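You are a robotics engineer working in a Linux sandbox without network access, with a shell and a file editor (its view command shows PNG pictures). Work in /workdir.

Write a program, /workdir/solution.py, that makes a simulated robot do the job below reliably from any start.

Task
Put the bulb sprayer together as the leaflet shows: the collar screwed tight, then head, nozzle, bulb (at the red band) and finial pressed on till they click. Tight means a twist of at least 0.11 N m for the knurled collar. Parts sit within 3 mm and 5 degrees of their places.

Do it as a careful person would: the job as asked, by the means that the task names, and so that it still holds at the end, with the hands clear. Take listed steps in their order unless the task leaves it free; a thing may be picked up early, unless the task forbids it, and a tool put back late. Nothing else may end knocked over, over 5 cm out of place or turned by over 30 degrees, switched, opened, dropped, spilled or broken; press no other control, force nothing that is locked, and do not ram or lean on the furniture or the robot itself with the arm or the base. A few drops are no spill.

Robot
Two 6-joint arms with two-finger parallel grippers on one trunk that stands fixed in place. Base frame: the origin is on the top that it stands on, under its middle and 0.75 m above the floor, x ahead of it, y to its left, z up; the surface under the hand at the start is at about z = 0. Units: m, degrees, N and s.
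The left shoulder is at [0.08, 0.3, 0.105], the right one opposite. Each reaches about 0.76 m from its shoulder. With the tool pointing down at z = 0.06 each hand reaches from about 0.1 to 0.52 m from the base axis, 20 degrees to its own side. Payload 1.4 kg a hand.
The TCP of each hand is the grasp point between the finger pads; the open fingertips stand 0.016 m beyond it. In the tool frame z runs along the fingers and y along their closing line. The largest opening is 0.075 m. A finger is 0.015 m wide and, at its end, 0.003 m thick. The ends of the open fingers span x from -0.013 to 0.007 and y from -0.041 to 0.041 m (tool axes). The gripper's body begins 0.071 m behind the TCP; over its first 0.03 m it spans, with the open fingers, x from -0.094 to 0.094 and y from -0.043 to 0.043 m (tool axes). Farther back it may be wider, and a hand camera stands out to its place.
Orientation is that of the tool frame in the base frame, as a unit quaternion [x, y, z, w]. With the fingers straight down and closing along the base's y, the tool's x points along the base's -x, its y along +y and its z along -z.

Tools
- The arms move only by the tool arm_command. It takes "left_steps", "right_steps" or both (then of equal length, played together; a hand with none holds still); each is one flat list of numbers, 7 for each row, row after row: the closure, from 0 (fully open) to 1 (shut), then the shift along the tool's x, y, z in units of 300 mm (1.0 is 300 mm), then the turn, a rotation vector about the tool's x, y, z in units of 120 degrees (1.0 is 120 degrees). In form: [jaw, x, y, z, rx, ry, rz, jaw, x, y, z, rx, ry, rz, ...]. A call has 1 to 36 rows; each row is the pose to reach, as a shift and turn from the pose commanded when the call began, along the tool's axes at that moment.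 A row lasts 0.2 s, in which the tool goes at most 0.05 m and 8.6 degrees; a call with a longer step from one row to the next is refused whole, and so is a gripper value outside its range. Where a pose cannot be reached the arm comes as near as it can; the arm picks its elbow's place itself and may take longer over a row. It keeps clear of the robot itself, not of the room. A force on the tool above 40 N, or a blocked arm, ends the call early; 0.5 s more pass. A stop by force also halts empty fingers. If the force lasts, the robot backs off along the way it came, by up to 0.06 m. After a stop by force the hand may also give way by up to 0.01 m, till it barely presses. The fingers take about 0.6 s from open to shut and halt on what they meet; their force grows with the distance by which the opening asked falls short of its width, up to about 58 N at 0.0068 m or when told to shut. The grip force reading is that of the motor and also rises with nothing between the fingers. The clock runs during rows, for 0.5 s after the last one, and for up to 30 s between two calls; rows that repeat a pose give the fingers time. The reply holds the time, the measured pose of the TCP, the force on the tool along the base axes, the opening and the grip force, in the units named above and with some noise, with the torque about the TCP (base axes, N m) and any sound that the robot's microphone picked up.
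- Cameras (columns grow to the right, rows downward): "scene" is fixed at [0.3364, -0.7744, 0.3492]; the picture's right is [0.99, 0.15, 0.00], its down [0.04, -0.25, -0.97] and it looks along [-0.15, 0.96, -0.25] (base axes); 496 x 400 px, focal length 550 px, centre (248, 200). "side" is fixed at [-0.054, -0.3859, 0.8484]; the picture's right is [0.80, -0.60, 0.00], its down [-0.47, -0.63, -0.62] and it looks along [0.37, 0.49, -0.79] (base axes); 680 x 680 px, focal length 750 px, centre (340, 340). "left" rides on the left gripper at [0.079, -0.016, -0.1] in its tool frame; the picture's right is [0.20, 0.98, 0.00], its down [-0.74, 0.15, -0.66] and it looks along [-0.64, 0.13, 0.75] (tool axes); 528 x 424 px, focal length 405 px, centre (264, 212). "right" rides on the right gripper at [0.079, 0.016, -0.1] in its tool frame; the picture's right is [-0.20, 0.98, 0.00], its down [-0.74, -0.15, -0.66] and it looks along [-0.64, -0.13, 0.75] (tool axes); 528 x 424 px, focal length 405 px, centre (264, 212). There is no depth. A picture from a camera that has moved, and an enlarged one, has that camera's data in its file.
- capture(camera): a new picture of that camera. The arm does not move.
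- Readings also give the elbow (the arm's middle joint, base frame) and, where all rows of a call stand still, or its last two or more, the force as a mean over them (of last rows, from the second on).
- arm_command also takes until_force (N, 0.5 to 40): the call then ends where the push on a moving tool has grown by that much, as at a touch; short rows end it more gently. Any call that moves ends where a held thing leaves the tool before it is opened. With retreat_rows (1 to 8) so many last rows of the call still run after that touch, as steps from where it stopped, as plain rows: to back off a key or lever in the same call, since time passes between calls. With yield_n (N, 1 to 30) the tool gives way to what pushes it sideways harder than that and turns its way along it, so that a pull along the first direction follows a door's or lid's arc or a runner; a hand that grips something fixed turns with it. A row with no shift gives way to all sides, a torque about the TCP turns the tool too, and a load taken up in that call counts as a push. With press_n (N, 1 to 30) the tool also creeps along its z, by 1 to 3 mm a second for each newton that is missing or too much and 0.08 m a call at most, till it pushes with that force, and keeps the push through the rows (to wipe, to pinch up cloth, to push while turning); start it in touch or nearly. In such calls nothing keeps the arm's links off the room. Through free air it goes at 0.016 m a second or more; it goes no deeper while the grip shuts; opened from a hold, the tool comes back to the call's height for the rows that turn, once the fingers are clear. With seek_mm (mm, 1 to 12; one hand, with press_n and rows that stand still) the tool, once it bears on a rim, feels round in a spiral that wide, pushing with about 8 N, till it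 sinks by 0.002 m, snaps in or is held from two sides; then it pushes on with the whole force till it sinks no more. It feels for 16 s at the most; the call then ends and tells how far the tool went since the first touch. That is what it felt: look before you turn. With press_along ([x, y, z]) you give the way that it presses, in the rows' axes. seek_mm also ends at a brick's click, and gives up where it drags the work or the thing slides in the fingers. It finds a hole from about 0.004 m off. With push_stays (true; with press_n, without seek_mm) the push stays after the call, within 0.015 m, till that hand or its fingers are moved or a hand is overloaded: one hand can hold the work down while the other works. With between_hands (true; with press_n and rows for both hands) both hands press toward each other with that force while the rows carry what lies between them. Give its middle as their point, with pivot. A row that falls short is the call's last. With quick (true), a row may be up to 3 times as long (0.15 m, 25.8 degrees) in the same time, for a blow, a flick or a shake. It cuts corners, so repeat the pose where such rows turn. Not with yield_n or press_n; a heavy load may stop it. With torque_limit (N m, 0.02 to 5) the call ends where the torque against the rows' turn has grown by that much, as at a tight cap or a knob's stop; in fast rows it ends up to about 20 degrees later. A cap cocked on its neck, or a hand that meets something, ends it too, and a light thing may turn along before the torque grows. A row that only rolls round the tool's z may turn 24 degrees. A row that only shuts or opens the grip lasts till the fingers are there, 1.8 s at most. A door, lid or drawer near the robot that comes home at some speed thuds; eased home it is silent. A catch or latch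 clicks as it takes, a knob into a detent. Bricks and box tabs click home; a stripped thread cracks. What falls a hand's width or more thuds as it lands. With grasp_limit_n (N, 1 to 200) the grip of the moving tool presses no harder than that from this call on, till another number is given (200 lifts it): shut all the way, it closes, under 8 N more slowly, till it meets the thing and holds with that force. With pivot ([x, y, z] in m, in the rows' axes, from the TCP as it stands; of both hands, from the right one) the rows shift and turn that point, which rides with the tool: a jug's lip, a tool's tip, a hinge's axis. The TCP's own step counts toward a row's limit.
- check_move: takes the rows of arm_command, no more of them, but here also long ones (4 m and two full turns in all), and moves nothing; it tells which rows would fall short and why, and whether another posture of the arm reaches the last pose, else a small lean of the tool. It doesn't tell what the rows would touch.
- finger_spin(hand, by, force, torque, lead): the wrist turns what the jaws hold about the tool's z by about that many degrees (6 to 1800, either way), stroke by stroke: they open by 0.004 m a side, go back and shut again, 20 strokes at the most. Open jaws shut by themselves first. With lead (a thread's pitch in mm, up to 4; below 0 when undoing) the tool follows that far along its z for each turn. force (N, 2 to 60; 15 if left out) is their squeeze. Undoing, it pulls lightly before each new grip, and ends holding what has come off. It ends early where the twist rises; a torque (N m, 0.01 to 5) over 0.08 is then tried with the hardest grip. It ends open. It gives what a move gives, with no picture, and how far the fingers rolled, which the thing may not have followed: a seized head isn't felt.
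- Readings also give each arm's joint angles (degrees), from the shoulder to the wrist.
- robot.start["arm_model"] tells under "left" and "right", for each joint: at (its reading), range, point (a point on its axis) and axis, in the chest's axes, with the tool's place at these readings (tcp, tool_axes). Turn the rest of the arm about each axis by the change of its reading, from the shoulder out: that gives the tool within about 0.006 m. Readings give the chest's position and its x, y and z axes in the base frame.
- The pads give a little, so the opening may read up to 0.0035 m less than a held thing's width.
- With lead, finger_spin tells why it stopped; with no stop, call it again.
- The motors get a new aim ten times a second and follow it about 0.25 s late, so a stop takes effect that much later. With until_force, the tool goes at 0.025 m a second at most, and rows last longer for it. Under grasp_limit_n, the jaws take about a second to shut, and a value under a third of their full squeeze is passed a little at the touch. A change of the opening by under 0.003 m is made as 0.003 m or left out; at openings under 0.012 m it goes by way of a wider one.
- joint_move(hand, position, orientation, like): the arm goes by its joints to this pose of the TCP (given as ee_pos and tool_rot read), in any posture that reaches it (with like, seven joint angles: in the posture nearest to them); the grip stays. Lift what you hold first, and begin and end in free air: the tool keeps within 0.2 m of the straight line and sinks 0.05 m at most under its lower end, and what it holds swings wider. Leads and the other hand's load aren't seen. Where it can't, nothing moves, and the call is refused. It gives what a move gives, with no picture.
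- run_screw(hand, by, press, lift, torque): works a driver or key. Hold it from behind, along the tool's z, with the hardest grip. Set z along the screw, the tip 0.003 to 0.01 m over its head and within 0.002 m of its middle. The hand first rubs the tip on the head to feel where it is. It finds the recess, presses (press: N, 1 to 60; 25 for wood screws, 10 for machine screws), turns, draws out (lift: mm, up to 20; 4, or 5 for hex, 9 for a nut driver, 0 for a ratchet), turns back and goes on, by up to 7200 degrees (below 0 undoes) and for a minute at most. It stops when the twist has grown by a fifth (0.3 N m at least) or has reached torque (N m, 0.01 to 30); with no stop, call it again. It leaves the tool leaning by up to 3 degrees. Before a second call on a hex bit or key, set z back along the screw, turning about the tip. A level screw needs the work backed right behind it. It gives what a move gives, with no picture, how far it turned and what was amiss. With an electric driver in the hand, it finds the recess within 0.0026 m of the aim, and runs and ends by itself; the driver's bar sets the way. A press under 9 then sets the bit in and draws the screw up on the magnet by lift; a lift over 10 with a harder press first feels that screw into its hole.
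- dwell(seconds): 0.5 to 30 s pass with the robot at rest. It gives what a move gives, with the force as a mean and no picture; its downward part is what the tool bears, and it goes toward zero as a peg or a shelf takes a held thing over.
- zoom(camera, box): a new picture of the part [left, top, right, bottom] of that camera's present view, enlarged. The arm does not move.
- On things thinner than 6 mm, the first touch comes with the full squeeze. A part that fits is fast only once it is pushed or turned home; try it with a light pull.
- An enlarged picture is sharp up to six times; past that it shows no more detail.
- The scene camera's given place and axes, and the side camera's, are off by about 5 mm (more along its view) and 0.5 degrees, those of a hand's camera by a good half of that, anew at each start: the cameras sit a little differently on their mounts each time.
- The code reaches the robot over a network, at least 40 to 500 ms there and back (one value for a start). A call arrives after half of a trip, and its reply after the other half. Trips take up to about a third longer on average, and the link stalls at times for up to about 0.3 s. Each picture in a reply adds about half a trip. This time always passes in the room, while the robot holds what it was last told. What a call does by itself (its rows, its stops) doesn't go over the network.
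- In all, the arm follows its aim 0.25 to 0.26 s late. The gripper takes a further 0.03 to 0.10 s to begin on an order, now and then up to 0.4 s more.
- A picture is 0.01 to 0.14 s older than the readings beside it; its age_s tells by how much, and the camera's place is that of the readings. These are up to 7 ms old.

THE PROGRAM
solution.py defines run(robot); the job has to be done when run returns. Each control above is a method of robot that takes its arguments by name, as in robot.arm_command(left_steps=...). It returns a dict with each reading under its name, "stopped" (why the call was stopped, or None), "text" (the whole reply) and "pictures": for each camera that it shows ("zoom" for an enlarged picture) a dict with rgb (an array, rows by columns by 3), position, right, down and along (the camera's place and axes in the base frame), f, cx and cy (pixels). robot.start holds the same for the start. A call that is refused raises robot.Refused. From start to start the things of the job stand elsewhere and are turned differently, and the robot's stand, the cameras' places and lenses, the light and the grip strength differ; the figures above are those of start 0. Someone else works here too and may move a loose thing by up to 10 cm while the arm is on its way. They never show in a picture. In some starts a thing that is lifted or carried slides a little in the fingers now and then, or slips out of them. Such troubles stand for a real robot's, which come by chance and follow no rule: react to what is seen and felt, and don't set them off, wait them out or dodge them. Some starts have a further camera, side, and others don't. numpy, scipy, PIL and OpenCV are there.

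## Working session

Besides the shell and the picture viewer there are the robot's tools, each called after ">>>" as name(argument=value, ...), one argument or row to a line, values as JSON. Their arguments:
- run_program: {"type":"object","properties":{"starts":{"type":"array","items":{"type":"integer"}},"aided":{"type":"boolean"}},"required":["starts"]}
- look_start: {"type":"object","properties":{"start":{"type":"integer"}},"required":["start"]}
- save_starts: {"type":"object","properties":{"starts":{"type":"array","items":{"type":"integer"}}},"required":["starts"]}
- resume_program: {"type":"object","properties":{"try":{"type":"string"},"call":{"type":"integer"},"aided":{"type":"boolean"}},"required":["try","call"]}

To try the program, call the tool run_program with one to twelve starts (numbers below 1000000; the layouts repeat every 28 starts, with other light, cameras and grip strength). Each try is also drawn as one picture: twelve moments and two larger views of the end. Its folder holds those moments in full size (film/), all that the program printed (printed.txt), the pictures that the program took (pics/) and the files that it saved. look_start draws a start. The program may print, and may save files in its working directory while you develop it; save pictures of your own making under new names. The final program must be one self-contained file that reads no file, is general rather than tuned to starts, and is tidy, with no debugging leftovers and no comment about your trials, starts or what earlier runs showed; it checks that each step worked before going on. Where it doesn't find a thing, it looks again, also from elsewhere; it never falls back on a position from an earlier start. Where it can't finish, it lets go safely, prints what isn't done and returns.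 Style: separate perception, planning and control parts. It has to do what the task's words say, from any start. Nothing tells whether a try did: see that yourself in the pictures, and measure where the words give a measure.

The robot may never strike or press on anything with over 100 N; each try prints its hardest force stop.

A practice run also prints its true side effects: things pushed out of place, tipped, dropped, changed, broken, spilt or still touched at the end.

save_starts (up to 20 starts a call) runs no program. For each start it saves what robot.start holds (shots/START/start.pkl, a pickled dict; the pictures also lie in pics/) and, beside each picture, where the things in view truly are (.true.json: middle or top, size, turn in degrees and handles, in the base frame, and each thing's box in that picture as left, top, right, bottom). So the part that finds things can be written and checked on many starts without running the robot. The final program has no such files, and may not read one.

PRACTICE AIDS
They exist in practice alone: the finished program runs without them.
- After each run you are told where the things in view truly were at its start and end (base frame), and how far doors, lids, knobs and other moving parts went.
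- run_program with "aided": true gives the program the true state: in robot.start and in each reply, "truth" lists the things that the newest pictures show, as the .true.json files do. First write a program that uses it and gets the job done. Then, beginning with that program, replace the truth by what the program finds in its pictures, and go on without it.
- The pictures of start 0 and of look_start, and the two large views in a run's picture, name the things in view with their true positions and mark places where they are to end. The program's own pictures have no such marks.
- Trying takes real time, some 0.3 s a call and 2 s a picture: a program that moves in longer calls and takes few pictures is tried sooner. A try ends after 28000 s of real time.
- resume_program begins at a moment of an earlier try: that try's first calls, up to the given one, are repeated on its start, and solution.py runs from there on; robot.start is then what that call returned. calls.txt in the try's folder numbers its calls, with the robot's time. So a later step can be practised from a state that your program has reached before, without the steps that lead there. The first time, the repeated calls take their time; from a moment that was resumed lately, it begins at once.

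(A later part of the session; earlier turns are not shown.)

```bash
cd /workdir; cat src/b_models.py src/e_find.py
```

```text
# ======================================================================================
# Models of the parts and of the gripper
# ======================================================================================

NONE, BRASS, SILVER, GLASS, RED, GREEN, WHITE, WOOD, DARK = range(9)


class Lathe:
    """A turned solid. Its outline is rows of radius and height (mm), from the foot outward and up,
    each with the material of the face that begins there. Beyond the radius `ragged` its edges are not crisp."""

    GRID = 0.25 * MM
    REACH = 0.012

    def __init__(self, rows, placed=np.eye(4), ragged=np.inf):
        rows = np.array(rows, float)
        self.rz, self.material, self.placed, self.ragged = rows[:, :2] * MM, rows[:, 2].astype(int), placed, ragged * MM
        self.along = unit(np.roll(self.rz, -1, 0) - self.rz)
        self.normal = np.column_stack([self.along[:, 1], -self.along[:, 0]])
        self.low = self.rz[:, 1].min() - self.REACH
        size = np.array([self.rz[:, 0].max(), self.rz[:, 1].max() - self.low]) + self.REACH
        cells = np.stack(np.meshgrid(*(np.arange(0, s, self.GRID) for s in size), indexing="ij"), -1) + [0, self.low]
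        nearest, inside = np.full(cells.shape[:2], np.inf), np.zeros(cells.shape[:2], bool)
        for a, b in zip(self.rz, np.roll(self.rz, -1, 0)):
            if a[0] or b[0]:
                share = np.clip((cells - a) @ (b - a) / ((b - a) @ (b - a)), 0, 1)
                nearest = np.minimum(nearest, norm(cells - a - share[..., None] * (b - a)))
            if a[1] != b[1]:
                crossing = a[0] + (cells[..., 1] - a[1]) * (b[0] - a[0]) / (b[1] - a[1])
                inside ^= ((a[1] > cells[..., 1]) != (b[1] > cells[..., 1])) & (cells[..., 0] < crossing)
        self.field = np.where(inside, -nearest, nearest).astype(np.float32)

    def distance(self, points):
        """Signed distance of points (in the part's frame) from the surface."""
        local = (points - self.placed[:3, 3]) @ self.placed[:3, :3]
        r, z = np.hypot(local[..., 0], local[..., 1]) / self.GRID, (local[..., 2] - self.low) / self.GRID
        i, j = np.minimum(r, self.field.shape[0] - 1), np.clip(z, 0, self.field.shape[1] - 1)
        return self.field[(i + 0.5).astype(int), (j + 0.5).astype(int)] + np.hypot(r - i, z - j) * self.GRID

    @staticmethod
    def _spun(rz, phi):
        rz = np.broadcast_to(rz, (len(phi), 2))
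        return np.column_stack([rz[:, 0] * np.cos(phi), rz[:, 0] * np.sin(phi), rz[:, 1]])

    def edges(self, eye, spacing):
        """Edges that an eye (in the part's frame) could see, as rows of point, tangent,
        direction into the face, material of that face, material beyond the edge and crispness."""
        eye = (eye - self.placed[:3, 3]) @ self.placed[:3, :3]
        far, bearing = np.hypot(eye[0], eye[1]), np.arctan2(eye[1], eye[0])
        found = []

        def add(rz, phi, tangent, inward, material, beyond):
            crisp = 0.2 if np.ravel(rz)[0] > self.ragged else 1
            found.append(np.column_stack([self._spun(rz, phi), tangent, inward, np.tile([material, beyond, crisp], (len(phi), 1))]))

        for i, (r, z) in enumerate(self.rz):
            before, after = self.material[i - 1], self.material[i]
            end = self.rz[(i + 1) % len(self.rz)]
            if r > 0:
                phi = np.linspace(0, 2 * np.pi, max(12, int(2 * np.pi * r / spacing)), endpoint=False) + bearing
                facing = [self.normal[k, 0] * (far * np.cos(phi - bearing) - r) + self.normal[k, 1] * (eye[2] - z) > 0 for k in (i - 1, i)]
                convex = self.normal[i - 1] @ self.along[i] < 0
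                crease = before != after or self.along[i - 1] @ self.along[i] < 0.6
                for use, way, material, beyond in ((facing[0] & ~facing[1] & convex, -self.along[i - 1], before, NONE),
                                                   (facing[1] & ~facing[0] & convex, self.along[i], after, NONE),
                                                   (facing[0] & facing[1] & crease, self.along[i], after, before)):
                    if material != NONE and use.any():
                        add((r, z), phi[use], self._spun((1, 0), phi[use] + np.pi / 2), self._spun(way, phi[use]), material, beyond)
            nr, nz = self.normal[i]
            if nr > 0.1 and after != NONE and abs(nr * r - nz * (eye[2] - z)) < nr * far:
                count = max(1, int(norm(end - (r, z)) / spacing))
                rz = self.rz[i] + np.outer((np.arange(count) + 0.5) / count, end - self.rz[i])
                for sign in (1, -1):
                    phi = np.full(count, bearing + sign * np.arccos((nr * r - nz * (eye[2] - z)) / (nr * far)))
                    add(rz, phi, self._spun(self.along[i], phi), -self._spun(self.normal[i], phi), after, NONE)
        rows = np.vstack(found) if found else np.zeros((0, 12))
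        R = self.placed[:3, :3]
        return np.column_stack([apply(self.placed, rows[:, :3]), rows[:, 3:6] @ R.T, rows[:, 6:9] @ R.T, rows[:, 9:]])

    def rims(self):
        """Points round each corner of the outline."""
        return apply(self.placed, np.vstack([self._spun(rz, np.radians(np.arange(0, 360, 22.5))) for rz in self.rz if rz[0]]))

    def skin(self, spacing):
        """Points spread over the surface, as rows of point, outward normal and material."""
        found = []
        for start, end, normal, material in zip(self.rz, np.roll(self.rz, -1, 0), self.normal, self.material):
            count = max(1, round(norm(end - start) / spacing))
            for k in range(count if start[0] or end[0] else 0):
                rz = start + (end - start) * (k + 0.5) / count
                phi = np.linspace(0, 2 * np.pi, max(4, int(2 * np.pi * rz[0] / spacing)), endpoint=False) + 0.4 * k
                found.append(np.column_stack([apply(self.placed, self._spun(rz, phi)),
                                              self._spun(normal, phi) @ self.placed[:3, :3].T, np.full(len(phi), material)]))
        return np.vstack(found)


class Shape:
    """A rigid thing made of turned solids."""

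    def __init__(self, *lathes, spacing=2.5 * MM):
        self.lathes = lathes
        skin = np.vstack([lathe.skin(spacing) for lathe in lathes])
        self.skin = skin[self.distance(skin[:, :3]) > -0.4 * MM]
        self.coloured = self.skin[np.isin(self.skin[:, 6], (NONE, DARK), invert=True)]
        self.shares = np.bincount(self.coloured[:, 6].astype(int), minlength=DARK + 1) / len(self.coloured)
        self.hull = np.vstack([lathe.rims() for lathe in lathes])
        self.centre = (self.hull.min(0) + self.hull.max(0)) / 2 * Z
        self.radius = norm(self.hull - self.centre).max()

    def distance(self, points):
        return np.min([lathe.distance(points) for lathe in self.lathes], axis=0)

    def edges(self, eye, spacing):
        return np.vstack([lathe.edges(eye, spacing) for lathe in self.lathes])


def rod(radius, low, high, material=NONE, placed=np.eye(4)):
    return Lathe([(0, low, material), (radius, low, material), (radius, high, material), (0, high, NONE)], placed)


# Every part has its axis along z and is put on in the direction -z. The head's red band is at +x.
CROSS_HEIGHT, CROSS_HALF, PIN_LENGTH = 22.2 * MM, 19 * MM, 8 * MM
PIN = [(0, 0, BRASS), (1.8, 0, BRASS), (2.85, 1.8, BRASS)]
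SHAPES = {
    "flacon": Shape(Lathe([(0, 0, GLASS), (24.5, 0, GLASS), (34.1, 12.7, GLASS), (35.3, 29.4, GLASS), (27, 48.7, GLASS), (13, 55.7, GLASS),
                           (9.7, 55.7, GLASS), (9.7, 78, GLASS), (5.7, 78, GLASS), (5.7, 60, NONE), (0, 60, NONE)]), spacing=5 * MM),
    "ring": Shape(Lathe([(10.6, 0, SILVER), (15.8, 0, SILVER), (16.7, 3, SILVER), (16.7, 7, SILVER), (15.8, 10, SILVER), (10.6, 10, SILVER)],
                        ragged=12)),
    "tube": Shape(Lathe([(0, -60, NONE), (1.8, -60, WHITE), (1.8, -6, NONE), (4.8, -6, NONE), (4.8, 0, NONE), (9, 0, WHITE), (9, 2, WHITE),
                         (4.6, 2, BRASS), (4.6, 19, BRASS), (3.6, 20, BRASS), (0, 20, NONE)])),
    "collar": Shape(Lathe([(10.3, 0, BRASS), (13, 0, BRASS), (13.7, 4, BRASS), (13.7, 12, BRASS), (13, 16, BRASS), (5.6, 16, BRASS),
                           (5.6, 12.8, NONE), (10.3, 12.8, NONE)])),
    "head": Shape(Lathe([(5.4, 0, BRASS), (8.3, 0, BRASS), (9, 0.7, BRASS), (9, 15.2, BRASS), (8.3, 15.9, BRASS), (0, 15.9, NONE),
                         (0, 13, NONE), (5.4, 13, BRASS)]),
                  Lathe([(0, -19, DARK), (3.2, -19, BRASS), (6.9, -19, BRASS), (7.5, -18.4, SILVER), (7.5, -11.8, BRASS), (7.5, 11.8, RED),
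                         (7.5, 18.4, BRASS), (6.9, 19, BRASS), (3.2, 19, DARK), (0, 19, NONE)], pose(Z * CROSS_HEIGHT, axes(X, Z))),
                  Lathe([(0, 24, BRASS), (5.8, 24, BRASS), (5.8, 30.8, BRASS), (2.9, 30.8, BRASS), (2.9, 36.6, BRASS), (2, 37.5, BRASS), (0, 37.5, NONE)])),
    "nozzle": Shape(Lathe(PIN + [(2.85, 8, SILVER), (6.5, 8, SILVER), (6.5, 24, SILVER), (2.3, 34, SILVER), (0, 34, NONE)])),
    "bulb": Shape(Lathe(PIN + [(2.85, 8, BRASS), (6.2, 8, BRASS), (6.2, 30, RED), (8, 30, RED), (12.8, 33, RED), (17, 42, RED), (17, 66, RED),
                               (12.6, 75, RED), (8, 78, RED), (6.4, 78, BRASS), (4.6, 83, BRASS), (0, 83, NONE)]), spacing=3.5 * MM),
    "finial": Shape(Lathe([(3.4, 0, BRASS), (6, 0, BRASS), (6.5, 0.5, BRASS), (6.5, 9, GREEN), (8.5, 13.2, GREEN), (7.2, 19.4, GREEN), (2.1, 26, GREEN),
                           (0, 26, NONE), (0, 8, NONE), (3.4, 8, BRASS)])),
}

# How far each part's axis leans when it rests on a flat top, the likeliest way first.
REST_TILTS = {"flacon": (0,), "ring": (0, 90), "tube": (83.5, 104), "collar": (0, 180, 90), "head": (101, 0), "nozzle": (90,),
              "bulb": (72, 90), "finial": (99, 81, 0, 180)}


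def resting(name, place, tilt, yaw, spin=0):
    """Pose of a part with its middle over a place on the top that bears it."""
    shape, R = SHAPES[name], turn(Z, yaw) @ turn(X, tilt) @ turn(Z, spin)
    return pose(place - R @ shape.centre * [1, 1, 0] - Z * (shape.hull @ R[2]).min(), R)


BOARD_TOP = 0.009
BOARD_HALF, MAT_HALF = np.array([0.115, 0.28]), np.array([0.107, 0.272])


def box_distance(points, low, high):
    beyond = np.maximum(np.asarray(low) - points, points - np.asarray(high))
    return norm(np.maximum(beyond, 0)) + np.minimum(beyond.max(-1), 0)


def box_points(low, high, spacing):
    """Points on the faces of a box."""
    grid = np.stack(np.meshgrid(*(np.linspace(a, b, 2 + int((b - a) / spacing)) for a, b in zip(low, high))), -1).reshape(-1, 3)
    return grid[box_distance(grid, low, high) > -1e-6]


def balls(points, radius=0.0):
    return np.column_stack([points, np.broadcast_to(radius, len(points))])


# The tube's stand and the two cradles, as boxes (mm) from the middle of the board's top.
FIXTURES = [np.vstack([box_points(np.array(low) * MM, np.array(high) * MM, 3.5 * MM) for low, high in boxes]) for boxes in (
    [((42, 207, 0), (48, 213, 56)), ((42, 227, 0), (48, 233, 56)), ((33, 208, 56), (57, 232, 63))],
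    [((-55, -218, 0), (-35, -212, 11)), ((-55, -209, 0), (-35, -205, 7.5))],
    [((55, -162.5, 0), (75, -154.5, 17)), ((53, -206, 0), (77, -186, 4))])]

# Where the parts in the stand and the cradles lie, from the same point.
STOWED = {"tube": pose(np.array([45, 220, 63]) * MM), "nozzle": pose(np.array([-45, -228, 14]) * MM, axes(Y, Z)),
          "bulb": pose(np.array([65, -142.5, 20]) * MM, axes(-Y, Z))}

# Where each part sits when it is on, in the flacon's frame, and how far it travels on the way there.
HEAD_SEAT = 83.2 * MM
SEATS = {"ring": pose(Z * 55.7 * MM), "tube": pose(Z * 78 * MM), "collar": pose(Z * 67.2 * MM), "head": pose(Z * HEAD_SEAT),
         "nozzle": pose([PIN_LENGTH - CROSS_HALF, 0, HEAD_SEAT + CROSS_HEIGHT], axes(-X, Z)),
         "bulb": pose([CROSS_HALF - PIN_LENGTH, 0, HEAD_SEAT + CROSS_HEIGHT], axes(X, Z)), "finial": pose(Z * (HEAD_SEAT + 30.8 * MM))}
TRAVEL = {"ring": 22.3 * MM, "tube": 60 * MM, "collar": 30.8 * MM, "head": 14.8 * MM, "nozzle": PIN_LENGTH, "bulb": PIN_LENGTH, "finial": 6.7 * MM}

# One finger's outline as its camera sees it (mm, tool axes; y counts from the pad outward).
FINGER_OUTLINE = np.array([[7, 23.7, -51], [7, 7.6, -11.8], [7, 2.7, 15], [7, 1.5, 15.5], [7, 0.1, 15.6], [-4.5, 0.2, 15.5],
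                           [-16.3, 0.2, 2], [-38.5, 1, -25], [-74.4, 5.3, -41]]) * MM
FINGER_FRONT, FINGER_TIP, FINGER_ROOT, FULL_GAP = 7 * MM, 15.7 * MM, -0.071, 0.075
FINGER_BACK = np.array([[-100, -76, -40, -17, -5], [-46, -41, -25, 2, 15.7]]) * MM
FINGER_THICKNESS = np.array([[-52, -11.8, 15.7], [24, 7.6, 2.7]]) * MM
PALM = np.array([[-100, -48, -85], [10, 48, -55]]) * MM


def gripper_distance(points, gap):
    """About how far points (tool frame) lie from the fingers and the palm."""
    x, y, z = points[..., 0], np.abs(points[..., 1]) - gap / 2, points[..., 2]
    below = (z - np.interp(x, *FINGER_BACK)) * np.where(x < FINGER_BACK[0, -1], 0.66, 1)
    beyond = np.stack([np.maximum(x - FINGER_FRONT, FINGER_BACK[0, 0] - x), np.maximum(-y, y - np.interp(z, *FINGER_THICKNESS)),
                       np.maximum(below, FINGER_ROOT - z)], -1)
    return np.minimum(norm(np.maximum(beyond, 0)) + np.minimum(beyond.max(-1), 0), box_distance(points, *PALM))


@functools.lru_cache(maxsize=64)
def gripper_points(gap, spacing):
    """Points on the fingers and the palm (tool frame)."""
    rows = []
    for z in np.unique(np.r_[FINGER_BACK[1], np.arange(FINGER_BACK[1, 0], FINGER_TIP, spacing)]):
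        back = np.interp(z, *FINGER_BACK[::-1])
        for x in np.linspace(back, FINGER_FRONT, 2 + int((FINGER_FRONT - back) / spacing)):
            rows += [(x, side * (gap / 2 + y), z) for side in (1, -1) for y in (0, np.interp(z, *FINGER_THICKNESS))]
    return np.vstack([rows, box_points(*PALM, 2 * spacing)])


def arm_balls(hand):
    """Balls that cover an arm behind its palm: the link that carries each, and its centre and radius."""
    rods = [(0, (0, 0, -70), (0, 0, -70), 44, 1), (0, (10, 0, -10), (10, 0, -10), 52, 1), (1, (0, 0, 60), (0, 0, 264), 43, 5),
            (2, (5, 0, 25), (5, 0, 25), 55, 1), (2, (70, 0, 60), (245, 0, 60), 37, 5),
            (3, (0, 0, -74), (60, 0, -74), 38, 2), (3, (45, 0, -25), (45, 0, -25), 36, 1), (6, (-44, 0, -135), (-44, 0, -100), 38, 2),
            (6, (0, 0, -108), (60, -12 * SIDE[hand], -108), 14, 4), (6, (86, -16 * SIDE[hand], -104), (86, -16 * SIDE[hand], -104), 23, 1)]
    rows = np.vstack([np.column_stack([np.full(count, link), np.linspace(a, b, count) * MM, np.full(count, radius * MM)])
                      for link, a, b, radius, count in rods])
    return rows[:, 0].astype(int), rows[:, 1:4], rows[:, 4]


ARM_BALLS = {hand: arm_balls(hand) for hand in HANDS}
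# What has to stay free round each of those balls, as the links' corners stand out of them.
ARM_MARGINS = np.array([0, 14, 14, 20, 0, 0, 0])[ARM_BALLS["left"][0]] * MM
MAST = np.array([[0, 0, 0.02, 0.06], [-0.01, 0, 0.08, 0.05], [-0.03, 0, 0.14, 0.04], [-0.055, 0, 0.2, 0.04]])


def ball_centres(hand, frames):
    """Centres (..., ball, 3) of an arm's balls for its link frames."""
    links, centres, _ = ARM_BALLS[hand]
    T = np.stack(frames, -3)[..., links, :, :]
    return np.einsum("...kij,kj->...ki", T[..., :3, :3], centres) + T[..., :3, 3]



EDGE_TILTS = {"ring": (28,), "head": (83, 127), "finial": (115,), "collar": (25,)}


def ground_height(board, points):
    local = (points - board[:3, 3]) @ board[:3, :2]
    return BOARD_TOP * (np.abs(local) < BOARD_HALF).all(-1)


def grounded(name, T, board):
    """The pose set down on the board or the table and, where that is flat, tipped into the way that the part rests."""
    shape = SHAPES[name]
    if name == "ring" and T[2, 2] < 0:
        T = T @ pose(2 * shape.centre, turn(X, 180))
    tilt, levels = angle_between(T[:3, 2], Z), np.unique(ground_height(board, apply(T, shape.hull)))
    error = min((rest - tilt for rest in REST_TILTS[name]), key=abs)
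    if abs(error) < (12 if len(levels) == 1 else 7):
        T = twisted(T, np.r_[0, 0, 0, unit(np.cross(Z, T[:3, 2])) * np.radians(error)], apply(T, shape.centre))
    return shifted(T, Z * min(levels - apply(T, shape.hull)[:, 2].min(), key=abs))


class Finder:
    """Finds resting parts in pictures taken from several places."""

    STEP = 4 * MM
    GRID = np.stack(np.meshgrid(np.arange(-0.06, 0.47, STEP), np.arange(-0.42, 0.47, STEP), [0], indexing="ij"), -1)[:, :, 0]
    SHIFTS = np.stack(np.meshgrid(np.arange(-4, 5), np.arange(-4, 5), [0]), -1).reshape(-1, 3) * 2 * MM

    def __init__(self, views, board):
        self.views, self.board = views, board
        self.ground = self.GRID + Z * ground_height(board, self.GRID)[..., None]
        self.weights = [self._weights(view) for view in views]

    def _weights(self, view):
        """How well a view shows each place of the grid."""
        points = self.ground[1::3, 1::3] + Z * 0.01
        seen = view.shows(view.project(points), 8)
        seen[seen] = ~hidden(view, points[seen])
        return cv2.resize(seen * np.minimum(0.25 / norm(points - view.pose[:3, 3]), 1.2) ** 2, self.GRID.shape[1::-1])

    def shown(self, points):
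        """How well the views together show some points."""
        cells = np.clip(np.rint((points - self.GRID[0, 0])[:, :2] / self.STEP).astype(int), 0, np.array(self.GRID.shape[:2]) - 1)
        return sum((weight[cells[:, 0], cells[:, 1]] for weight in self.weights), np.zeros(len(points)))

    def places(self, name, others):
        """The places where the views most agree in showing a patch of a part's materials."""
        shape = SHAPES[name]
        size = min(shape.radius, 0.03) / self.STEP
        points = self.ground + Z * (0.035 if name == "flacon" else 0.01)
        votes = sum(weight * sample(sum(float(share) * marks for share, marks in zip(shape.shares, view.marks()) if share), view.project(points))
                    for view, weight in zip(self.views, self.weights))
        votes = votes / (sum(self.weights) + 0.3) * ((self.GRID - self.board[:3, 3]) @ self.board[:3, 0] < BOARD_HALF[0] + 0.012)
        taken = np.zeros(votes.shape, np.uint8)
        for other, T in others:
            cells = np.clip(np.rint((apply(T, other.skin[:, :3]) - self.GRID[0, 0])[:, :2] / self.STEP).astype(int), 0, np.array(votes.shape) - 1)
            taken[cells[:, 0], cells[:, 1]] = 1
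        votes *= 1 - cv2.dilate(taken, np.ones((5, 5), np.uint8))
        votes = cv2.GaussianBlur(votes, (0, 0), 0.55 * size) - 0.7 * cv2.GaussianBlur(votes, (0, 0), 1.6 * size)
        found, best = [], votes.max()
        while len(found) < 3 and votes.max() > max(0.02, 0.35 * best):
            found.append(np.unravel_index(np.argmax(votes), votes.shape))
            votes *= norm(self.GRID - self.GRID[found[-1]]) > 1.5 * size * self.STEP
        return found

    def _views_of(self, cell):
        """Up to four views that show a place well and from different sides."""
        worth = np.array([weight[cell] for weight in self.weights])
        rays, chosen = unit([view.pose[:3, 3] - self.ground[cell] for view in self.views]), []
        while len(chosen) < 4 and worth.max() > 0.05:
            chosen.append(np.argmax(worth))
            worth = worth * np.minimum(norm(rays - rays[chosen[-1]]) / 0.4, 1) ** 0.5
        return [self.views[k] for k in chosen]

    @staticmethod
    def likeness(name, poses, views, shifts):
        """For each pose and each shift of it, how well the part's colours agree with the views."""
        shape = SHAPES[name]
        skin = shape.coloured[np.linspace(0, len(shape.coloured) - 1, 220).astype(int)]
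        materials, R = skin[:, 6].astype(int), poses[:, :3, :3].transpose(0, 2, 1)
        points, normals = skin[:, :3] @ R + poses[:, None, :3, 3], skin[:, 3:6] @ R
        rarity, middle, total = 1 + 1.5 * (shape.shares[materials] < 0.2), points.mean((0, 1)), 0
        for view in views:
            weights = np.maximum(normals @ unit(view.pose[:3, 3] - middle), 0) * rarity
            pixels = view.project(points).astype(np.float32)[:, None] + (view.project(middle + shifts) - view.project(middle)).astype(np.float32)[:, None]
            at = np.clip((pixels + 0.5).astype(int), 0, view.size - 1)
            total += (view.marks()[materials, at[..., 1], at[..., 0]] * weights[:, None]).sum(-1) / weights.sum(-1)[:, None]
        return total / len(views)

    def guesses(self, name, members, place, views):
        """For each way in which a part can rest about a place, the pose that agrees best with the views."""
        shape, found = SHAPES[name], []
        at_edge = np.ptp(ground_height(self.board, place + self.SHIFTS * 2.5)) > 0
        shifts = self.SHIFTS * (2 if name in ("tube", "bulb") else 1)
        for tilt in REST_TILTS[name] + (EDGE_TILTS.get(name, ()) if at_edge else ()):
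            poses = np.array([resting(name, place, tilt, yaw, spin) for spin in ((0, 180) if name == "head" and tilt else [0])
                              for yaw in (range(0, 360, 20) if tilt % 180 or name == "head" else [0])])
            hulls = shape.hull @ poses[:, :3, :3].transpose(0, 2, 1) + poses[:, None, :3, 3]
            poses[:, 2, 3] += np.minimum((ground_height(self.board, hulls) - hulls[..., 2]).max(1), 4 * MM)
            table = self.likeness(name, poses, views, shifts)
            best, shift = np.unravel_index(table.argmax(), table.shape)
            found.append((table.max(), shifted(poses[best], shifts[shift])))
        found = [T for score, T in found if score > 0.7 * max(score for score, _ in found)]
        if any(member is SHAPES["head"] for member, _ in members[1:]):
            turned = pose(found[0][:3, 3], turn(Z, np.arange(0, 360, 10)))
            return [turned[self.likeness("head", turned @ SEATS["head"], views, shifts).max(1).argmax()]]
        return found

    def _fit(self, name, members, T, views, others):
        body = Body(members, T, information([5 * MM, 5 * MM, 2.5 * MM], [0.5, 0.5, 6] if name == "flacon" else 6), 4 * MM)
        fit_bodies([copy.copy(view) for view in views], [body], others, 70)
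        rating = np.sqrt(body.support * self.likeness(name, body.pose[None], views, np.zeros((1, 3)))[0, 0]) * (1 - 0.3 / len(views) ** 2)
        inside = any(other.distance(apply(inverse(place) @ body.pose, SHAPES[name].skin[:, :3])).min() < -4 * MM for other, place in others)
        return 0.0 if inside else rating, body.pose

    def find(self, name, members, others, hints=()):
        """How sure (0 to 1) the best-fitting pose of a part is, and that pose. `others` are the solids known
        to be about, and `hints` are poses off the ground that it may have."""
        found = [(0.0, None)]
        for T in hints:
            views = self._views_of(np.unravel_index(np.argmin(norm(self.GRID - T[:3, 3] * [1, 1, 0])), self.GRID.shape[:2]))
            found += [self._fit(name, members, T, views, others)] if views else []
        for cell in self.places(name, others):
            views = self._views_of(cell)
            if views and max(rating for rating, _ in found) < 0.66:
                fits = [self._fit(name, members, T, views, others) for T in self.guesses(name, members, self.ground[cell], views)]
                found += [(rating, grounded(name, T, self.board)) for rating, T in fits]
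        return max(found, key=lambda option: option[0])
```

```bash
cd /workdir; cat src/c_percept.py src/d_calib.py
```

```text
# ======================================================================================
# Perception
# ======================================================================================

def ramp(value, low, high):
    return np.clip((value - low) / (high - low), 0, 1)


def sample(image, pixels):
    """Bilinear look-up of an image at pixels (n, m, 2)."""
    pixels = np.ascontiguousarray(pixels, np.float32)
    return cv2.remap(image, pixels[..., 0], pixels[..., 1], cv2.INTER_LINEAR, borderMode=cv2.BORDER_REPLICATE)


def information(shift, turn_degrees, frame=np.eye(3)):
    """Information matrix for independent errors along and about the axes of a frame."""
    both = np.kron(np.eye(2), frame)
    return both / np.r_[np.ones(3) * shift, np.radians(np.ones(3) * turn_degrees)] ** 2 @ both.T


# How far a camera may be off: the one whose arm is the measure for the moment, and any other.
FIRM, LOOSE = information(0.05 * MM, 0.01), information(1.5 * MM, 0.3)


class Eye:
    """A pinhole camera, with how far its pose may be off, the grippers (pose, gap) and arms that may stand in its way,
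    and the berth that a ray has to give a gripper."""

    def __init__(self, picture, where):
        self.pose, self.f = where, picture["f"]
        self.middle, self.size = np.array([picture["cx"], picture["cy"]]) - 0.5, np.array(picture["rgb"].shape[1::-1])
        self.grippers, self.balls = [], np.zeros((0, 4))
        self.slack, self.berth = LOOSE, 0.5 * MM

    def project(self, points):
        local = (points - self.pose[:3, 3]) @ self.pose[:3, :3]
        return local[..., :2] / np.maximum(local[..., 2:], 1e-3) * self.f + self.middle

    def rays(self, pixels):
        flat = (np.asarray(pixels, float) - self.middle) / self.f
        return np.concatenate([flat, np.ones_like(flat[..., :1])], -1) @ self.pose[:3, :3].T

    def on_level(self, pixels, height):
        rays = self.rays(pixels)
        return self.pose[:3, 3] + rays * (height - self.pose[2, 3]) / np.minimum(rays[..., 2:], -1e-3)

    def shows(self, pixels, border=3):
        return ((pixels > border) & (pixels < self.size - 1 - border)).all(-1)

    def scale_at(self, point):
        """Pixels for each metre at a point."""
        return self.f / max((point - self.pose[:3, 3]) @ self.pose[:3, 2], 0.02)


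class View(Eye):
    """A picture from a hand's camera, with the arm's state when it was taken."""

    def __init__(self, picture, where, state):
        super().__init__(picture, where)
        self.rgb, self.state = np.asarray(picture["rgb"]), state
        self._materials = self._marks = None

    def channels(self, blur):
        """Brightness, redness and yellowness; the last two hardly depend on the exposure."""
        logs = np.log(cv2.GaussianBlur(self.rgb.astype(np.float32), (0, 0), blur) + 12)
        return cv2.transform(logs, np.array([[0.33, 0.34, 0.33], [1, -1, 0], [0, 1, -1]], np.float32))

    def materials(self):
        """For each material, how much each pixel looks like it (0 to 1)."""
        if self._materials is None:
            bright, red, yellow = cv2.split(self.channels(0.8))
            looks = np.zeros((9,) + bright.shape, np.float32)
            plain = ramp(np.hypot(red, yellow), 0.3, 0.15)
            looks[BRASS] = np.maximum(ramp(yellow - 0.9 * np.maximum(red, 0), 0.1, 0.28), 0.7 * ramp(bright, 5.4, 5.5))
            looks[RED] = looks[GLASS] = ramp(red - 1.2 * np.maximum(yellow, 0), 0.12, 0.35)
            looks[GREEN] = ramp(-red, 0.2, 0.35)
            looks[SILVER] = looks[WHITE] = plain * ramp(bright, 4.3, 4.8)
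            looks[WOOD] = ramp(yellow, 0.1, 0.2) * ramp(red, 0.05, 0.12)
            looks[DARK] = ramp(bright, 4.7, 4.3)
            self._materials = looks
        return self._materials

    def marks(self):
        """The same, but the metals count only where they stand out: brass by its colour, silver by its glints."""
        if self._marks is None:
            small = cv2.resize(self.rgb, None, fx=100 / self.f, fy=100 / self.f, interpolation=cv2.INTER_AREA)
            round_about = cv2.resize(cv2.medianBlur(small, 29), self.size.tolist()).astype(np.float32)
            change = np.log((cv2.GaussianBlur(self.rgb.astype(np.float32), (0, 0), 0.8) + 12) / (round_about + 12))
            bright = np.ascontiguousarray(self.channels(0.8)[..., 0])
            glints = cv2.GaussianBlur(np.abs(bright - cv2.GaussianBlur(bright, (0, 0), self.f / 160)), (0, 0), self.f / 250)
            self._marks = self.materials().copy()
            self._marks[BRASS] *= cv2.GaussianBlur(ramp(norm(change), 0.12, 0.35), (0, 0), 1.0)
            self._marks[[SILVER, WHITE]] *= ramp(glints, 0.025, 0.07)
        return self._marks

    def looks_like(self, materials, pixels):
        at = np.clip(np.rint(pixels).astype(int), 0, self.size - 1)
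        return self.materials()[materials, at[..., 1], at[..., 0]]


RAY_STEPS = np.r_[np.arange(0.6, 8, 0.8), np.geomspace(8.5, 150, 28)] * MM
EYE_STEPS = np.arange(76, 160, 4) * MM


def hidden(view, points, solids=()):
    """Whether points are hidden from a view by solids (shape, pose) or by the robot."""
    eye = view.pose[:3, 3]
    ways, lengths = unit(eye - points), norm(eye - points)
    path = points[:, None] + ways[:, None] * np.minimum(RAY_STEPS, lengths[:, None])[..., None]
    along = np.clip(ways @ view.balls[:, :3].T - (ways * points).sum(1)[:, None], 0, lengths[:, None])
    out = (norm(points[:, None] + along[..., None] * ways[:, None] - view.balls[:, :3]) < view.balls[:, 3]).any(1)
    for shape, T in solids:
        local = (path - T[:3, 3]) @ T[:3, :3]
        near = norm(local - shape.centre) < shape.radius
        inside = np.zeros(near.shape, bool)
        inside[near] = shape.distance(local[near]) < -0.22 * MM
        out |= inside.any(1)
    path = np.hstack([path, eye - ways[:, None] * np.minimum(EYE_STEPS, lengths[:, None])[..., None]])
    for T, gap in view.grippers:
        out |= (gripper_distance((path - T[:3, 3]) @ T[:3, :3], gap) < view.berth).any(1)
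    return out


@dataclass
class Body:
    """Parts that move as one, with how far (shift and turn, as 6 x 6 information) their pose may be off, how far to
    search for them, and the centre and extent of the region that matters. A fit fills in the rest."""
    members: list
    pose: np.ndarray
    information: np.ndarray
    reach: float = 3 * MM
    centre: np.ndarray = None
    extent: float = np.inf
    support: float = 0.0
    colour: float = 0.0

    def __post_init__(self):
        if self.centre is None:
            self.centre = np.mean([apply(T, shape.centre) for shape, T in self.solids()], axis=0)

    def solids(self):
        return [(shape, self.pose @ T) for shape, T in self.members]


class Outline:
    """The edges of a body as one view should show them."""

    def __init__(self, view, body, solids, count):
        rows = []
        for shape, T in body.solids():
            spacing = np.clip(max(min(shape.radius, body.extent) * 12 / count, 3 / view.scale_at(T[:3, 3])), 0.6 * MM, 2.5 * MM)
            local = shape.edges(apply(inverse(T), view.pose[:3, 3]), spacing)
            rows.append(np.column_stack([apply(T, local[:, :3]), local[:, 3:6] @ T[:3, :3].T, local[:, 6:9] @ T[:3, :3].T, local[:, 9:]]))
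        rows = np.vstack(rows)
        rows = rows[view.shows(view.project(rows[:, :3])) & (norm(rows[:, :3] - body.centre) < body.extent)]
        rows = rows[~hidden(view, rows[:, :3], solids)]
        self.view, self.points = view, rows[:, :3]
        self.material, self.beyond, self.crisp = rows[:, 9].astype(int), rows[:, 10].astype(int), rows[:, 11]
        self.pixels = view.project(self.points)
        self.tangents = unit(view.project(self.points + 1e-4 * rows[:, 3:6]) - self.pixels)
        self.normals = self.tangents[:, ::-1] * [1, -1]
        inward = view.project(self.points + 1e-4 * rows[:, 6:9]) - self.pixels
        self.normals *= np.where((self.normals * inward).sum(1) > 0, -1, 1)[:, None]
        self.scale = view.scale_at(self.points.mean(0)) if len(rows) else 1.0

    def strength(self, image, pixels, step):
        """How much each place (n, m, 2) looks like its edge, judged `step` pixels to either side of it."""
        across = self.normals[:, None] * step
        change = sample(image, pixels + across) - sample(image, pixels - across)
        size = norm(change * np.array([1, 1.6, 1.6], np.float32))
        inner = self.view.looks_like(self.material[:, None], pixels - 1.8 * across)
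        outer = self.view.looks_like(self.material[:, None], pixels + 1.8 * across)
        same = (self.beyond == self.material)[:, None]
        fits = np.where(same, 0.3 + 0.4 * np.maximum(inner, outer), (0.35 + 0.65 * inner) * (1 - 0.45 * outer))
        return size / (size + 0.15) * fits * self.view.shows(pixels, 1), size

    def best_shift(self, reach):
        """The shift in the picture, up to `reach` metres, that puts the outline on the most edges."""
        step = max(1.0, reach * self.scale / 14)
        grid = np.stack(np.meshgrid(*[np.arange(-14, 15) * step] * 2), -1).reshape(-1, 2)
        grid = grid[norm(grid) <= reach * self.scale + 1]
        score = self.crisp @ self.strength(self.view.channels(max(0.8, 0.5 * step)), self.pixels[:, None] + grid, max(1.0, 0.7 * step))[0]
        return grid[np.argmax(score * (1 - 0.15 * (norm(grid) / norm(grid).max()) ** 2))]

    def measure(self, image, reach):
        """For each point the way (pixels, along its normal) to the likeliest edge, and that edge's strength."""
        half = max(2.5, reach * self.scale)
        offsets = np.linspace(-half, half, 2 * int(np.ceil(half / 0.75)) + 1)
        places = self.pixels[:, None] + offsets[:, None] * self.normals[:, None]
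        found = [self.strength(image, places + along * self.tangents[:, None], 1.0) for along in (-1.5, 0, 1.5)]
        strength, size = np.mean(found, axis=0)
        peaks = (size[:, 1:-1] >= size[:, :-2]) & (size[:, 1:-1] >= size[:, 2:])
        rated = strength[:, 1:-1] * peaks
        best = np.argmax(rated * np.exp(-0.8 * (offsets[1:-1] / half) ** 2), axis=1)
        rows = np.arange(len(best))
        a, b, c = (size[rows, best + k] for k in range(3))
        fine = np.clip(0.5 * (a - c) / np.minimum(a - 2 * b + c, -1e-6), -0.5, 0.5)
        return offsets[best + 1] + fine * (offsets[1] - offsets[0]), rated[rows, best]

    def slopes(self, centre):
        """Pixels that each point moves along its normal for a twist about a centre."""
        R = self.view.pose[:3, :3]
        local = (self.points - self.view.pose[:3, 3]) @ R
        sideways = np.column_stack([self.normals, -(self.normals * local[:, :2]).sum(1) / local[:, 2]])
        shift = sideways * (self.view.f / local[:, 2:]) @ R.T
        return np.hstack([shift, np.cross(self.points - centre, shift)])


def colour_match(view, body, solids):
    """How many of the body's surface points the view should show, and the sum of how well their colours agree."""
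    seen, total = 0, 0.0
    for shape, T in body.solids():
        points, materials = apply(T, shape.skin[:, :3]), shape.skin[:, 6].astype(int)
        facing = (shape.skin[:, 3:6] @ T[:3, :3].T * unit(view.pose[:3, 3] - points)).sum(1)
        use = np.flatnonzero((facing > 0.3) & (materials != NONE) & view.shows(view.project(points)) & (norm(points - body.centre) < body.extent))
        use = use[~hidden(view, points[use], solids)]
        seen, total = seen + len(use), total + view.looks_like(materials[use], view.project(points[use])).sum()
    return seen, total


def fit_bodies(views, bodies, others=(), count=160):
    """Moves the bodies, and within their slack the views too, till the bodies' outlines lie on the pictures' edges.
    Each outline may also look a little too large or small, as blur and shadows make it."""
    middle = bodies[0].centre
    movers = [(b, b.pose, b.centre, b.information) for b in bodies] + [(v, v.pose, middle, v.slack) for v in views]
    images, size = [view.channels(0.8) for view in views], 6 * len(movers) + len(bodies) * len(views)
    for reach in (None, 1.5 * MM, 1.0 * MM, 0.7 * MM, 0.45 * MM, 0.3 * MM, 0.3 * MM):
        solids = [solid for body in bodies for solid in body.solids()] + list(others)
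        found = []
        for (b, body), (v, view) in itertools.product(enumerate(bodies), enumerate(views)):
            outline = Outline(view, body, solids, count)
            if len(outline.points) < 8:
                continue
            if reach is None:
                way, weight = outline.normals @ outline.best_shift(body.reach), np.full(len(outline.points), 0.03)
            else:
                way, weight = outline.measure(images[v], reach)
            slope = np.zeros((len(way), size))
            slope[:, 6 * b:6 * b + 6] = outline.slopes(body.centre)
            slope[:, 6 * (len(bodies) + v):6 * (len(bodies) + v + 1)] = -outline.slopes(middle)
            slope[:, 6 * len(movers) + b * len(views) + v] = slope[:, 6 * b:6 * b + 3] @ (body.centre - view.pose[:3, 3])
            width = max(0.7, 0.35 * (reach or body.reach) * outline.scale)
            found.append((slope, way, weight, outline.crisp, np.full(len(way), width), np.full(len(way), b)))
        if not found:
            return
        slope, way, weight, crisp, width, owner = map(np.concatenate, zip(*found))
        prior, pull = np.eye(size) / 0.012 ** 2, np.zeros(size)
        for k, (mover, first, centre, known) in enumerate(movers):
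            prior[6 * k:6 * k + 6, 6 * k:6 * k + 6] = known
            pull[6 * k:6 * k + 6] = known @ twist_between(mover.pose, first, centre)
        step = np.zeros(len(pull))
        for _ in range(5):
            trust = weight * crisp / (width ** 2 + (way - slope @ step) ** 2) * (20 if reach is None else 0.5)
            normal = slope.T @ (slope * trust[:, None]) + prior
            step = np.linalg.solve(normal, slope.T @ (trust * way) + pull)
        for k, (mover, _, centre, _) in enumerate(movers):
            mover.pose = twisted(mover.pose, step[6 * k:6 * k + 6], centre)
    agrees = (np.abs(way - slope @ step) < 1.5 * width) & (weight > 0.12)
    for b, body in enumerate(bodies):
        seen, total = np.sum([colour_match(view, body, solids) for view in views], axis=0)
        body.support, body.colour = crisp @ (agrees & (owner == b)) / max(crisp @ (owner == b), 1), total / max(seen, 1)


def fit_pair(views, bodies, others, hinge, as_taken):
    """Fits a held part and the thing that it goes on, from several guesses. The part may lie as it was taken or have swung
    in the jaws about the hinge, the thing may have been pushed aside, and the second camera is only roughly known."""
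    best, seconds = [None, None], [(0, views[1].pose)]

    def score(body, first):
        off = twist_between(first.pose, body.pose, first.centre)
        return body.support + 0.5 * body.colour - 5 * norm(off[:3]) - 0.15 * norm(off[3:])

    def attempt(*guesses):
        fitted = [replace(body, reach=reach) for body, reach in guesses]
        views[1].pose = max(seconds, key=lambda second: second[0])[1]
        fit_bodies(views, fitted, others)
        seconds.append((sum(map(score, fitted, bodies)), views[1].pose))
        for k in (0, 1):
            best[k] = max(fitted[k], best[k] or fitted[k], key=lambda body: score(body, bodies[k]))
        return fitted

    part, base = bodies
    attempt((part, 4 * MM), (base, 5 * MM))
    attempt((part, 1 * MM), (base, 1 * MM))
    if norm(twist_between(best[0].pose, as_taken, part.centre)[:3]) > 1 * MM:
        attempt((replace(part, pose=as_taken), 1 * MM), (best[1], 1 * MM))
    if best[1].support < 0.62:
        attempt((best[0], 1 * MM), (base, 13 * MM))
    for swing in (0, -14, 14, -30, 30, -48, 48):
        if best[0].support < 0.58:
            swung = twisted(part.pose, np.r_[0, 0, 0, hinge[:3, 1] * np.radians(swing)], hinge[:3, 3])
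            attempt((replace(part, pose=swung, information=part.information / 4), 9 * MM), (best[1], 1 * MM))
    return attempt((best[0], 1 * MM), (best[1], 1 * MM))


def doubt(eyes, bodies, axis):
    """The error that a fit from these eyes would leave in the shift between two bodies with a common centre, chiefly across an axis.
    An outline's size is not trusted to tell its distance."""
    normal = block_diag(*[body.information for body in bodies], *[eye.slack for eye in eyes])
    solids = [solid for body in bodies for solid in body.solids()]
    for (b, body), (v, eye) in itertools.product(enumerate(bodies), enumerate(eyes, 2)):
        outline = Outline(eye, body, solids, 60)
        slope = np.zeros((len(outline.points), len(normal)))
        ray = np.r_[unit(body.centre - eye.pose[:3, 3]), 0, 0, 0]
        slope[:, 6 * b:6 * b + 6] = outline.slopes(body.centre) @ (np.eye(6) - np.outer(ray, ray))
        slope[:, 6 * v:6 * v + 6] = -slope[:, 6 * b:6 * b + 6]
        normal += slope.T * outline.crisp @ slope
    between = np.eye(3, len(normal)) - np.eye(3, len(normal), 6)
    spread = between @ np.linalg.solve(normal, between.T)
    return np.sqrt(np.trace(spread) - 0.8 * axis @ spread @ axis)
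@dataclass
class ArmState:
    """What an arm read: joint angles, the way each joint last turned (-1 to 1) and the fingers' gap;
    and the torque that a push puts on each joint."""
    hand: str
    q: np.ndarray
    way: np.ndarray
    gap: float
    load: np.ndarray = 0.0


def mat_edges(view):
    """Straight borders between the blue mat and its wooden rim, as pairs of pixels with the mat on their left."""
    image = view.channels(1.0)
    warmth = np.ascontiguousarray(image[..., 1] + image[..., 2])
    slope = np.dstack([cv2.Sobel(warmth, cv2.CV_32F, *order, scale=0.125) for order in ((1, 0), (0, 1))])
    size = norm(slope)
    pixels = np.argwhere(size > 0.06)[:, ::-1].astype(float)[:30000]
    if len(pixels) < 40:
        return []
    ways = unit(sample(slope, pixels[:, None])[:, 0])
    a, b, c = sample(size, pixels[:, None] + ways[:, None] * np.array([-1, 0, 1])[:, None]).T
    mat, rim = sample(image, pixels[:, None] + ways[:, None] * np.array([-4, 2.5])[:, None]).transpose(1, 0, 2)
    good = (b >= a) & (b > c) & (mat[:, 1] + mat[:, 2] < 0.03) & (rim[:, 1] + rim[:, 2] > 0.25)
    good &= (np.abs(mat[:, 0] - rim[:, 0]) < 0.45) & (mat[:, 0] > 4.3) & view.shows(pixels, 5)
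    pixels = (pixels + ways * (0.5 * (a - c) / np.minimum(a - 2 * b + c, -1e-9))[:, None])[good]
    ways, lines, rng = ways[good], [], np.random.default_rng(0)
    while len(pixels) > 40 and len(lines) < 4:
        first, second = rng.integers(len(pixels), size=(2, 200))
        normals = unit((pixels[second] - pixels[first])[:, ::-1] * [1, -1])
        normals *= np.sign((normals * ways[first]).sum(1))[:, None]
        on = (np.abs(normals @ pixels.T - (normals * pixels[first]).sum(1)[:, None]) < 1) & (normals @ ways.T > 0.9)
        best = np.argmax(on.sum(1))
        if on[best].sum() < 40:
            break
        middle = pixels[on[best]].mean(0)
        along = np.linalg.svd(pixels[on[best]] - middle, full_matrices=False)[2][0]
        along *= np.sign(along @ (normals[best][::-1] * [1, -1]))
        lines.append(middle + np.outer(np.percentile((pixels[on[best]] - middle) @ along, [8, 92]), along))
        keep = (np.abs((pixels - middle) @ (along[::-1] * [1, -1])) > 4)
        pixels, ways = pixels[keep], ways[keep]
    return lines


def gauss_newton(residuals, start, sigma, mean, rounds):
    """Robust least squares with a prior of the given mean and spread on each unknown."""
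    x = np.array(start, float)
    for k in range(rounds):
        r = residuals(x)
        J = np.column_stack([(residuals(x + 1e-3 * d) - r) / 1e-3 for d in np.diag(sigma)])
        step, width = np.zeros(len(x)), 2 + 20 * 0.25 ** k
        for _ in range(6):
            trust = 1 / (1 + ((r + J @ step) / width) ** 2)
            step = -np.linalg.solve(J.T @ (J * trust[:, None]) + np.eye(len(x)), J.T @ (trust * r) + (x - mean) / sigma)
        x += step * sigma
    return x


class Calibration:
    """Turns the arms' readings into true poses. It learns each arm's errors and the board's place
    from the mat's borders, and how each camera sits from the fingers that it sees."""

    # Joint offsets, sag for each N m, play, shift and tilt of the arm's base, and shift and turn of the camera.
    MEAN = np.r_[np.radians([0] * 6 + [0, 0.055, 0.11, 0.33, 0.43, 0.15] + [0.06, 0.33, 0.14, 0.1, 0.2, 0.08]),
                 0, 0, -1.2 * MM, np.radians([0, -1]), -0.85 * MM, 0, 0.15 * MM, np.radians([0, -0.22, -0.05])]
    SIGMA = np.r_[np.radians([1.3] * 6 + [1e-3, 0.03, 0.06, 0.15, 0.35, 0.4] + [0.05, 0.15, 0.02, 0.1, 0.1, 0.08]),
                  [2.5 * MM] * 3, np.radians([0.3, 0.4]), [0.25 * MM] * 3, np.radians([0.15] * 3)]

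    def __init__(self):
        self.terms = {hand: self.MEAN.copy() for hand in HANDS}
        self.mount = {hand: camera_mount(hand) for hand in HANDS}
        self.board = None
        self.sights = []

    @staticmethod
    def _levers(state):
        """Tool pose as read, and the twist of the tool for each of the joint terms. A link lies on the side of
        its play to which its weight pulls it; with little weight on it, it trails the way that it last turned."""
        J, frames = jacobian(state.hand, state.q)
        load = gravity_torques(J, frames) + [0, 0.3, 0, 0, 0, 0] + state.load
        side = np.tanh((load - state.way * [1, 0.1, 0.1, 0.01, 0.03, 0.01]) / [0.3, 0.15, 0.1, 0.06, 0.12, 0.03])
        tilts = np.hstack([np.cross([X, Y], frames[-1][:3, 3] - BASE[state.hand]), [X, Y]]).T
        return frames[-1], np.hstack([J, J * load, J * side, np.eye(6, 3), tilts])

    def _mount(self, hand, terms):
        return twisted(self.mount[hand], terms[-6:], 0 * Z)

    def tool(self, state):
        read, levers = self._levers(state)
        return twisted(read, levers @ self.terms[state.hand][:-6], read[:3, 3])

    def camera(self, state):
        return self.tool(state) @ self._mount(state.hand, self.terms[state.hand])

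    def joints_for(self, hand, T):
        """The joint readings at which the tool truly has pose T."""
        read = T
        for _ in range(3):
            q = solve_joints(hand, read)
            if np.isnan(q).any():
                return q
            read = T @ inverse(self.tool(ArmState(hand, q, np.zeros(6), 0))) @ read
        return solve_joints(hand, read)

    def rough_joints(self, hand, T):
        """The same for many poses, to a fraction of a degree."""
        terms = self.terms[hand]
        base = twisted(np.eye(4), np.r_[terms[18:23], 0], BASE[hand])
        return solve_joints(hand, inverse(base) @ T) - np.degrees(terms[:6] + terms[6:12] * [0, 5, 3, 0.3, 0, 0] + terms[12:18] * [0, 1, 1, 0, 0, 0])

    def learn_mount(self, views):
        """Fits a camera's place on its hand to the outline of the fingers, the dark that all the views share."""
        hand, gap = views[0].state.hand, views[0].state.gap
        grey = cv2.GaussianBlur(np.mean([view.rgb.mean(2) for view in views], axis=0).astype(np.float32), (0, 0), 0.8)
        shares = np.concatenate([k + (np.arange(n) + 0.5) / n for k, n in enumerate((12, 16, 1, 1, 6, 8, 10))])
        points = np.column_stack([np.interp(shares, np.arange(len(FINGER_OUTLINE)), c) for c in FINGER_OUTLINE.T]) + Y * gap / 2
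        tangents = np.diff(FINGER_OUTLINE, axis=0)[shares.astype(int)]
        points, tangents = (np.vstack([a, a * [1, -1, 1]]) for a in (points, tangents))
        outward = np.repeat([1, -1], len(shares))[:, None]
        lens = copy.copy(views[0])

        def pixels_at(twist, where=points):
            lens.pose = twisted(camera_mount(hand), twist, camera_mount(hand)[:3, 3])
            return lens.project(where)

        twist, sigma = np.zeros(6), np.r_[[2 * MM] * 3, np.radians([0.15] * 3)]
        for reach in (24, 8, 3):
            pixels = pixels_at(twist)
            normals = unit(pixels_at(twist, points + 0.01 * tangents) - pixels)[:, ::-1] * [-1, 1] * outward
            offsets = np.arange(-reach, reach + 0.1, 0.25)
            rise = np.diff(sample(grey, pixels[:, None] + offsets[:, None] * normals[:, None]), axis=1)
            rise = cv2.GaussianBlur(rise, (9, 1), 1.5)
            edge = pixels + (offsets[np.argmax(rise, axis=1)] + 0.125)[:, None] * normals
            use = lens.shows(pixels, reach) & (rise.max(1) > 2)
            twist = gauss_newton(lambda t: ((pixels_at(t) - edge) * normals).sum(1)[use] / 0.6, twist, sigma, 0, 3)
        self.mount[hand] = twisted(camera_mount(hand), twist, camera_mount(hand)[:3, 3])

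    def add(self, view):
        lines = mat_edges(view)
        if lines:
            flat = (np.array(lines) - view.middle) / view.f
            self.sights.append((view.state.hand, *self._levers(view.state), np.concatenate([flat, np.ones_like(flat[..., :1])], -1), view.f))

    def _cameras(self, terms):
        mounts = {hand: self._mount(hand, terms[hand]) for hand in HANDS}
        twists = np.array([levers @ terms[hand][:-6] for hand, _, levers, _, _ in self.sights])
        read = np.array([sight[1] for sight in self.sights])
        tools = pose(read[:, :3, 3] + twists[:, :3], Rotation.from_rotvec(twists[:, 3:]).as_matrix() @ read[:, :3, :3])
        return tools @ np.array([mounts[sight[0]] for sight in self.sights])

    def solve(self, rounds=4):
        """Fits all terms and the board's place to the borders seen so far. Returns whether the board is known."""
        if not self.sights:
            return False
        owner = np.concatenate([[k] * len(sight[3]) for k, sight in enumerate(self.sights)])
        rays, focal = np.vstack([sight[3] for sight in self.sights]), np.array([sight[4] for sight in self.sights])[owner]
        cameras = self._cameras(self.terms)[owner]
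        ways = rays @ cameras[:, :3, :3].transpose(0, 2, 1)
        ends = (cameras[:, None, :3, 3] + ways * (BOARD_TOP - cameras[:, None, 2:3, 3]) / np.minimum(ways[..., 2:], -1e-3))[..., :2]
        heading = np.degrees(np.arctan2(*(ends[:, 1] - ends[:, 0]).T[::-1])) - 90
        yaw = np.median((heading + 45) % 90 - 45) if self.board is None else self.board[2]
        border = np.rint((heading - yaw) / 90).astype(int) % 4
        outward = turn(Z, yaw + 90.0 * np.arange(4))[:, :2, 0]
        middle_at = (ends.mean(1) * outward[border]).sum(1) - MAT_HALF[border % 2]
        if self.board is None:
            if len(set(border % 2)) < 2:
                return False
            signed = middle_at * np.where(border < 2, 1, -1)
            self.board = np.r_[np.array([np.median(signed[border % 2 == k]) for k in (0, 1)]) @ outward[:2], yaw]
        use = (np.abs(middle_at - outward[border] @ self.board[:2]) < 0.04) & (np.abs((heading - yaw + 45) % 90 - 45) < 12)
        corners = np.array([[1, -1], [1, 1], [-1, 1], [-1, -1], [1, -1]]) * MAT_HALF

        def residuals(x):
            seen_from = self._cameras(dict(zip(HANDS, x[3:].reshape(2, -1))))[owner]
            world = apply(pose([x[0], x[1], BOARD_TOP], turn(Z, x[2])), np.column_stack([corners, np.zeros(5)]))
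            planes = np.cross(world[border] - seen_from[:, :3, 3], world[border + 1] - seen_from[:, :3, 3])
            planes = np.einsum("ni,nij->nj", planes, seen_from[:, :3, :3])
            return (np.einsum("nki,ni->nk", rays, planes) * (focal / norm(planes[:, :2]))[:, None])[use].ravel() / 0.7

        x = gauss_newton(residuals, np.r_[self.board, self.terms["left"], self.terms["right"]], np.r_[0.1, 0.1, 20, self.SIGMA, self.SIGMA],
                         np.r_[self.board, self.MEAN, self.MEAN], rounds)
        self.board, self.terms = x[:3], dict(zip(HANDS, x[3:].reshape(2, -1)))
        return True

    def board_pose(self):
        return pose([*self.board[:2], BOARD_TOP], turn(Z, self.board[2]))
```

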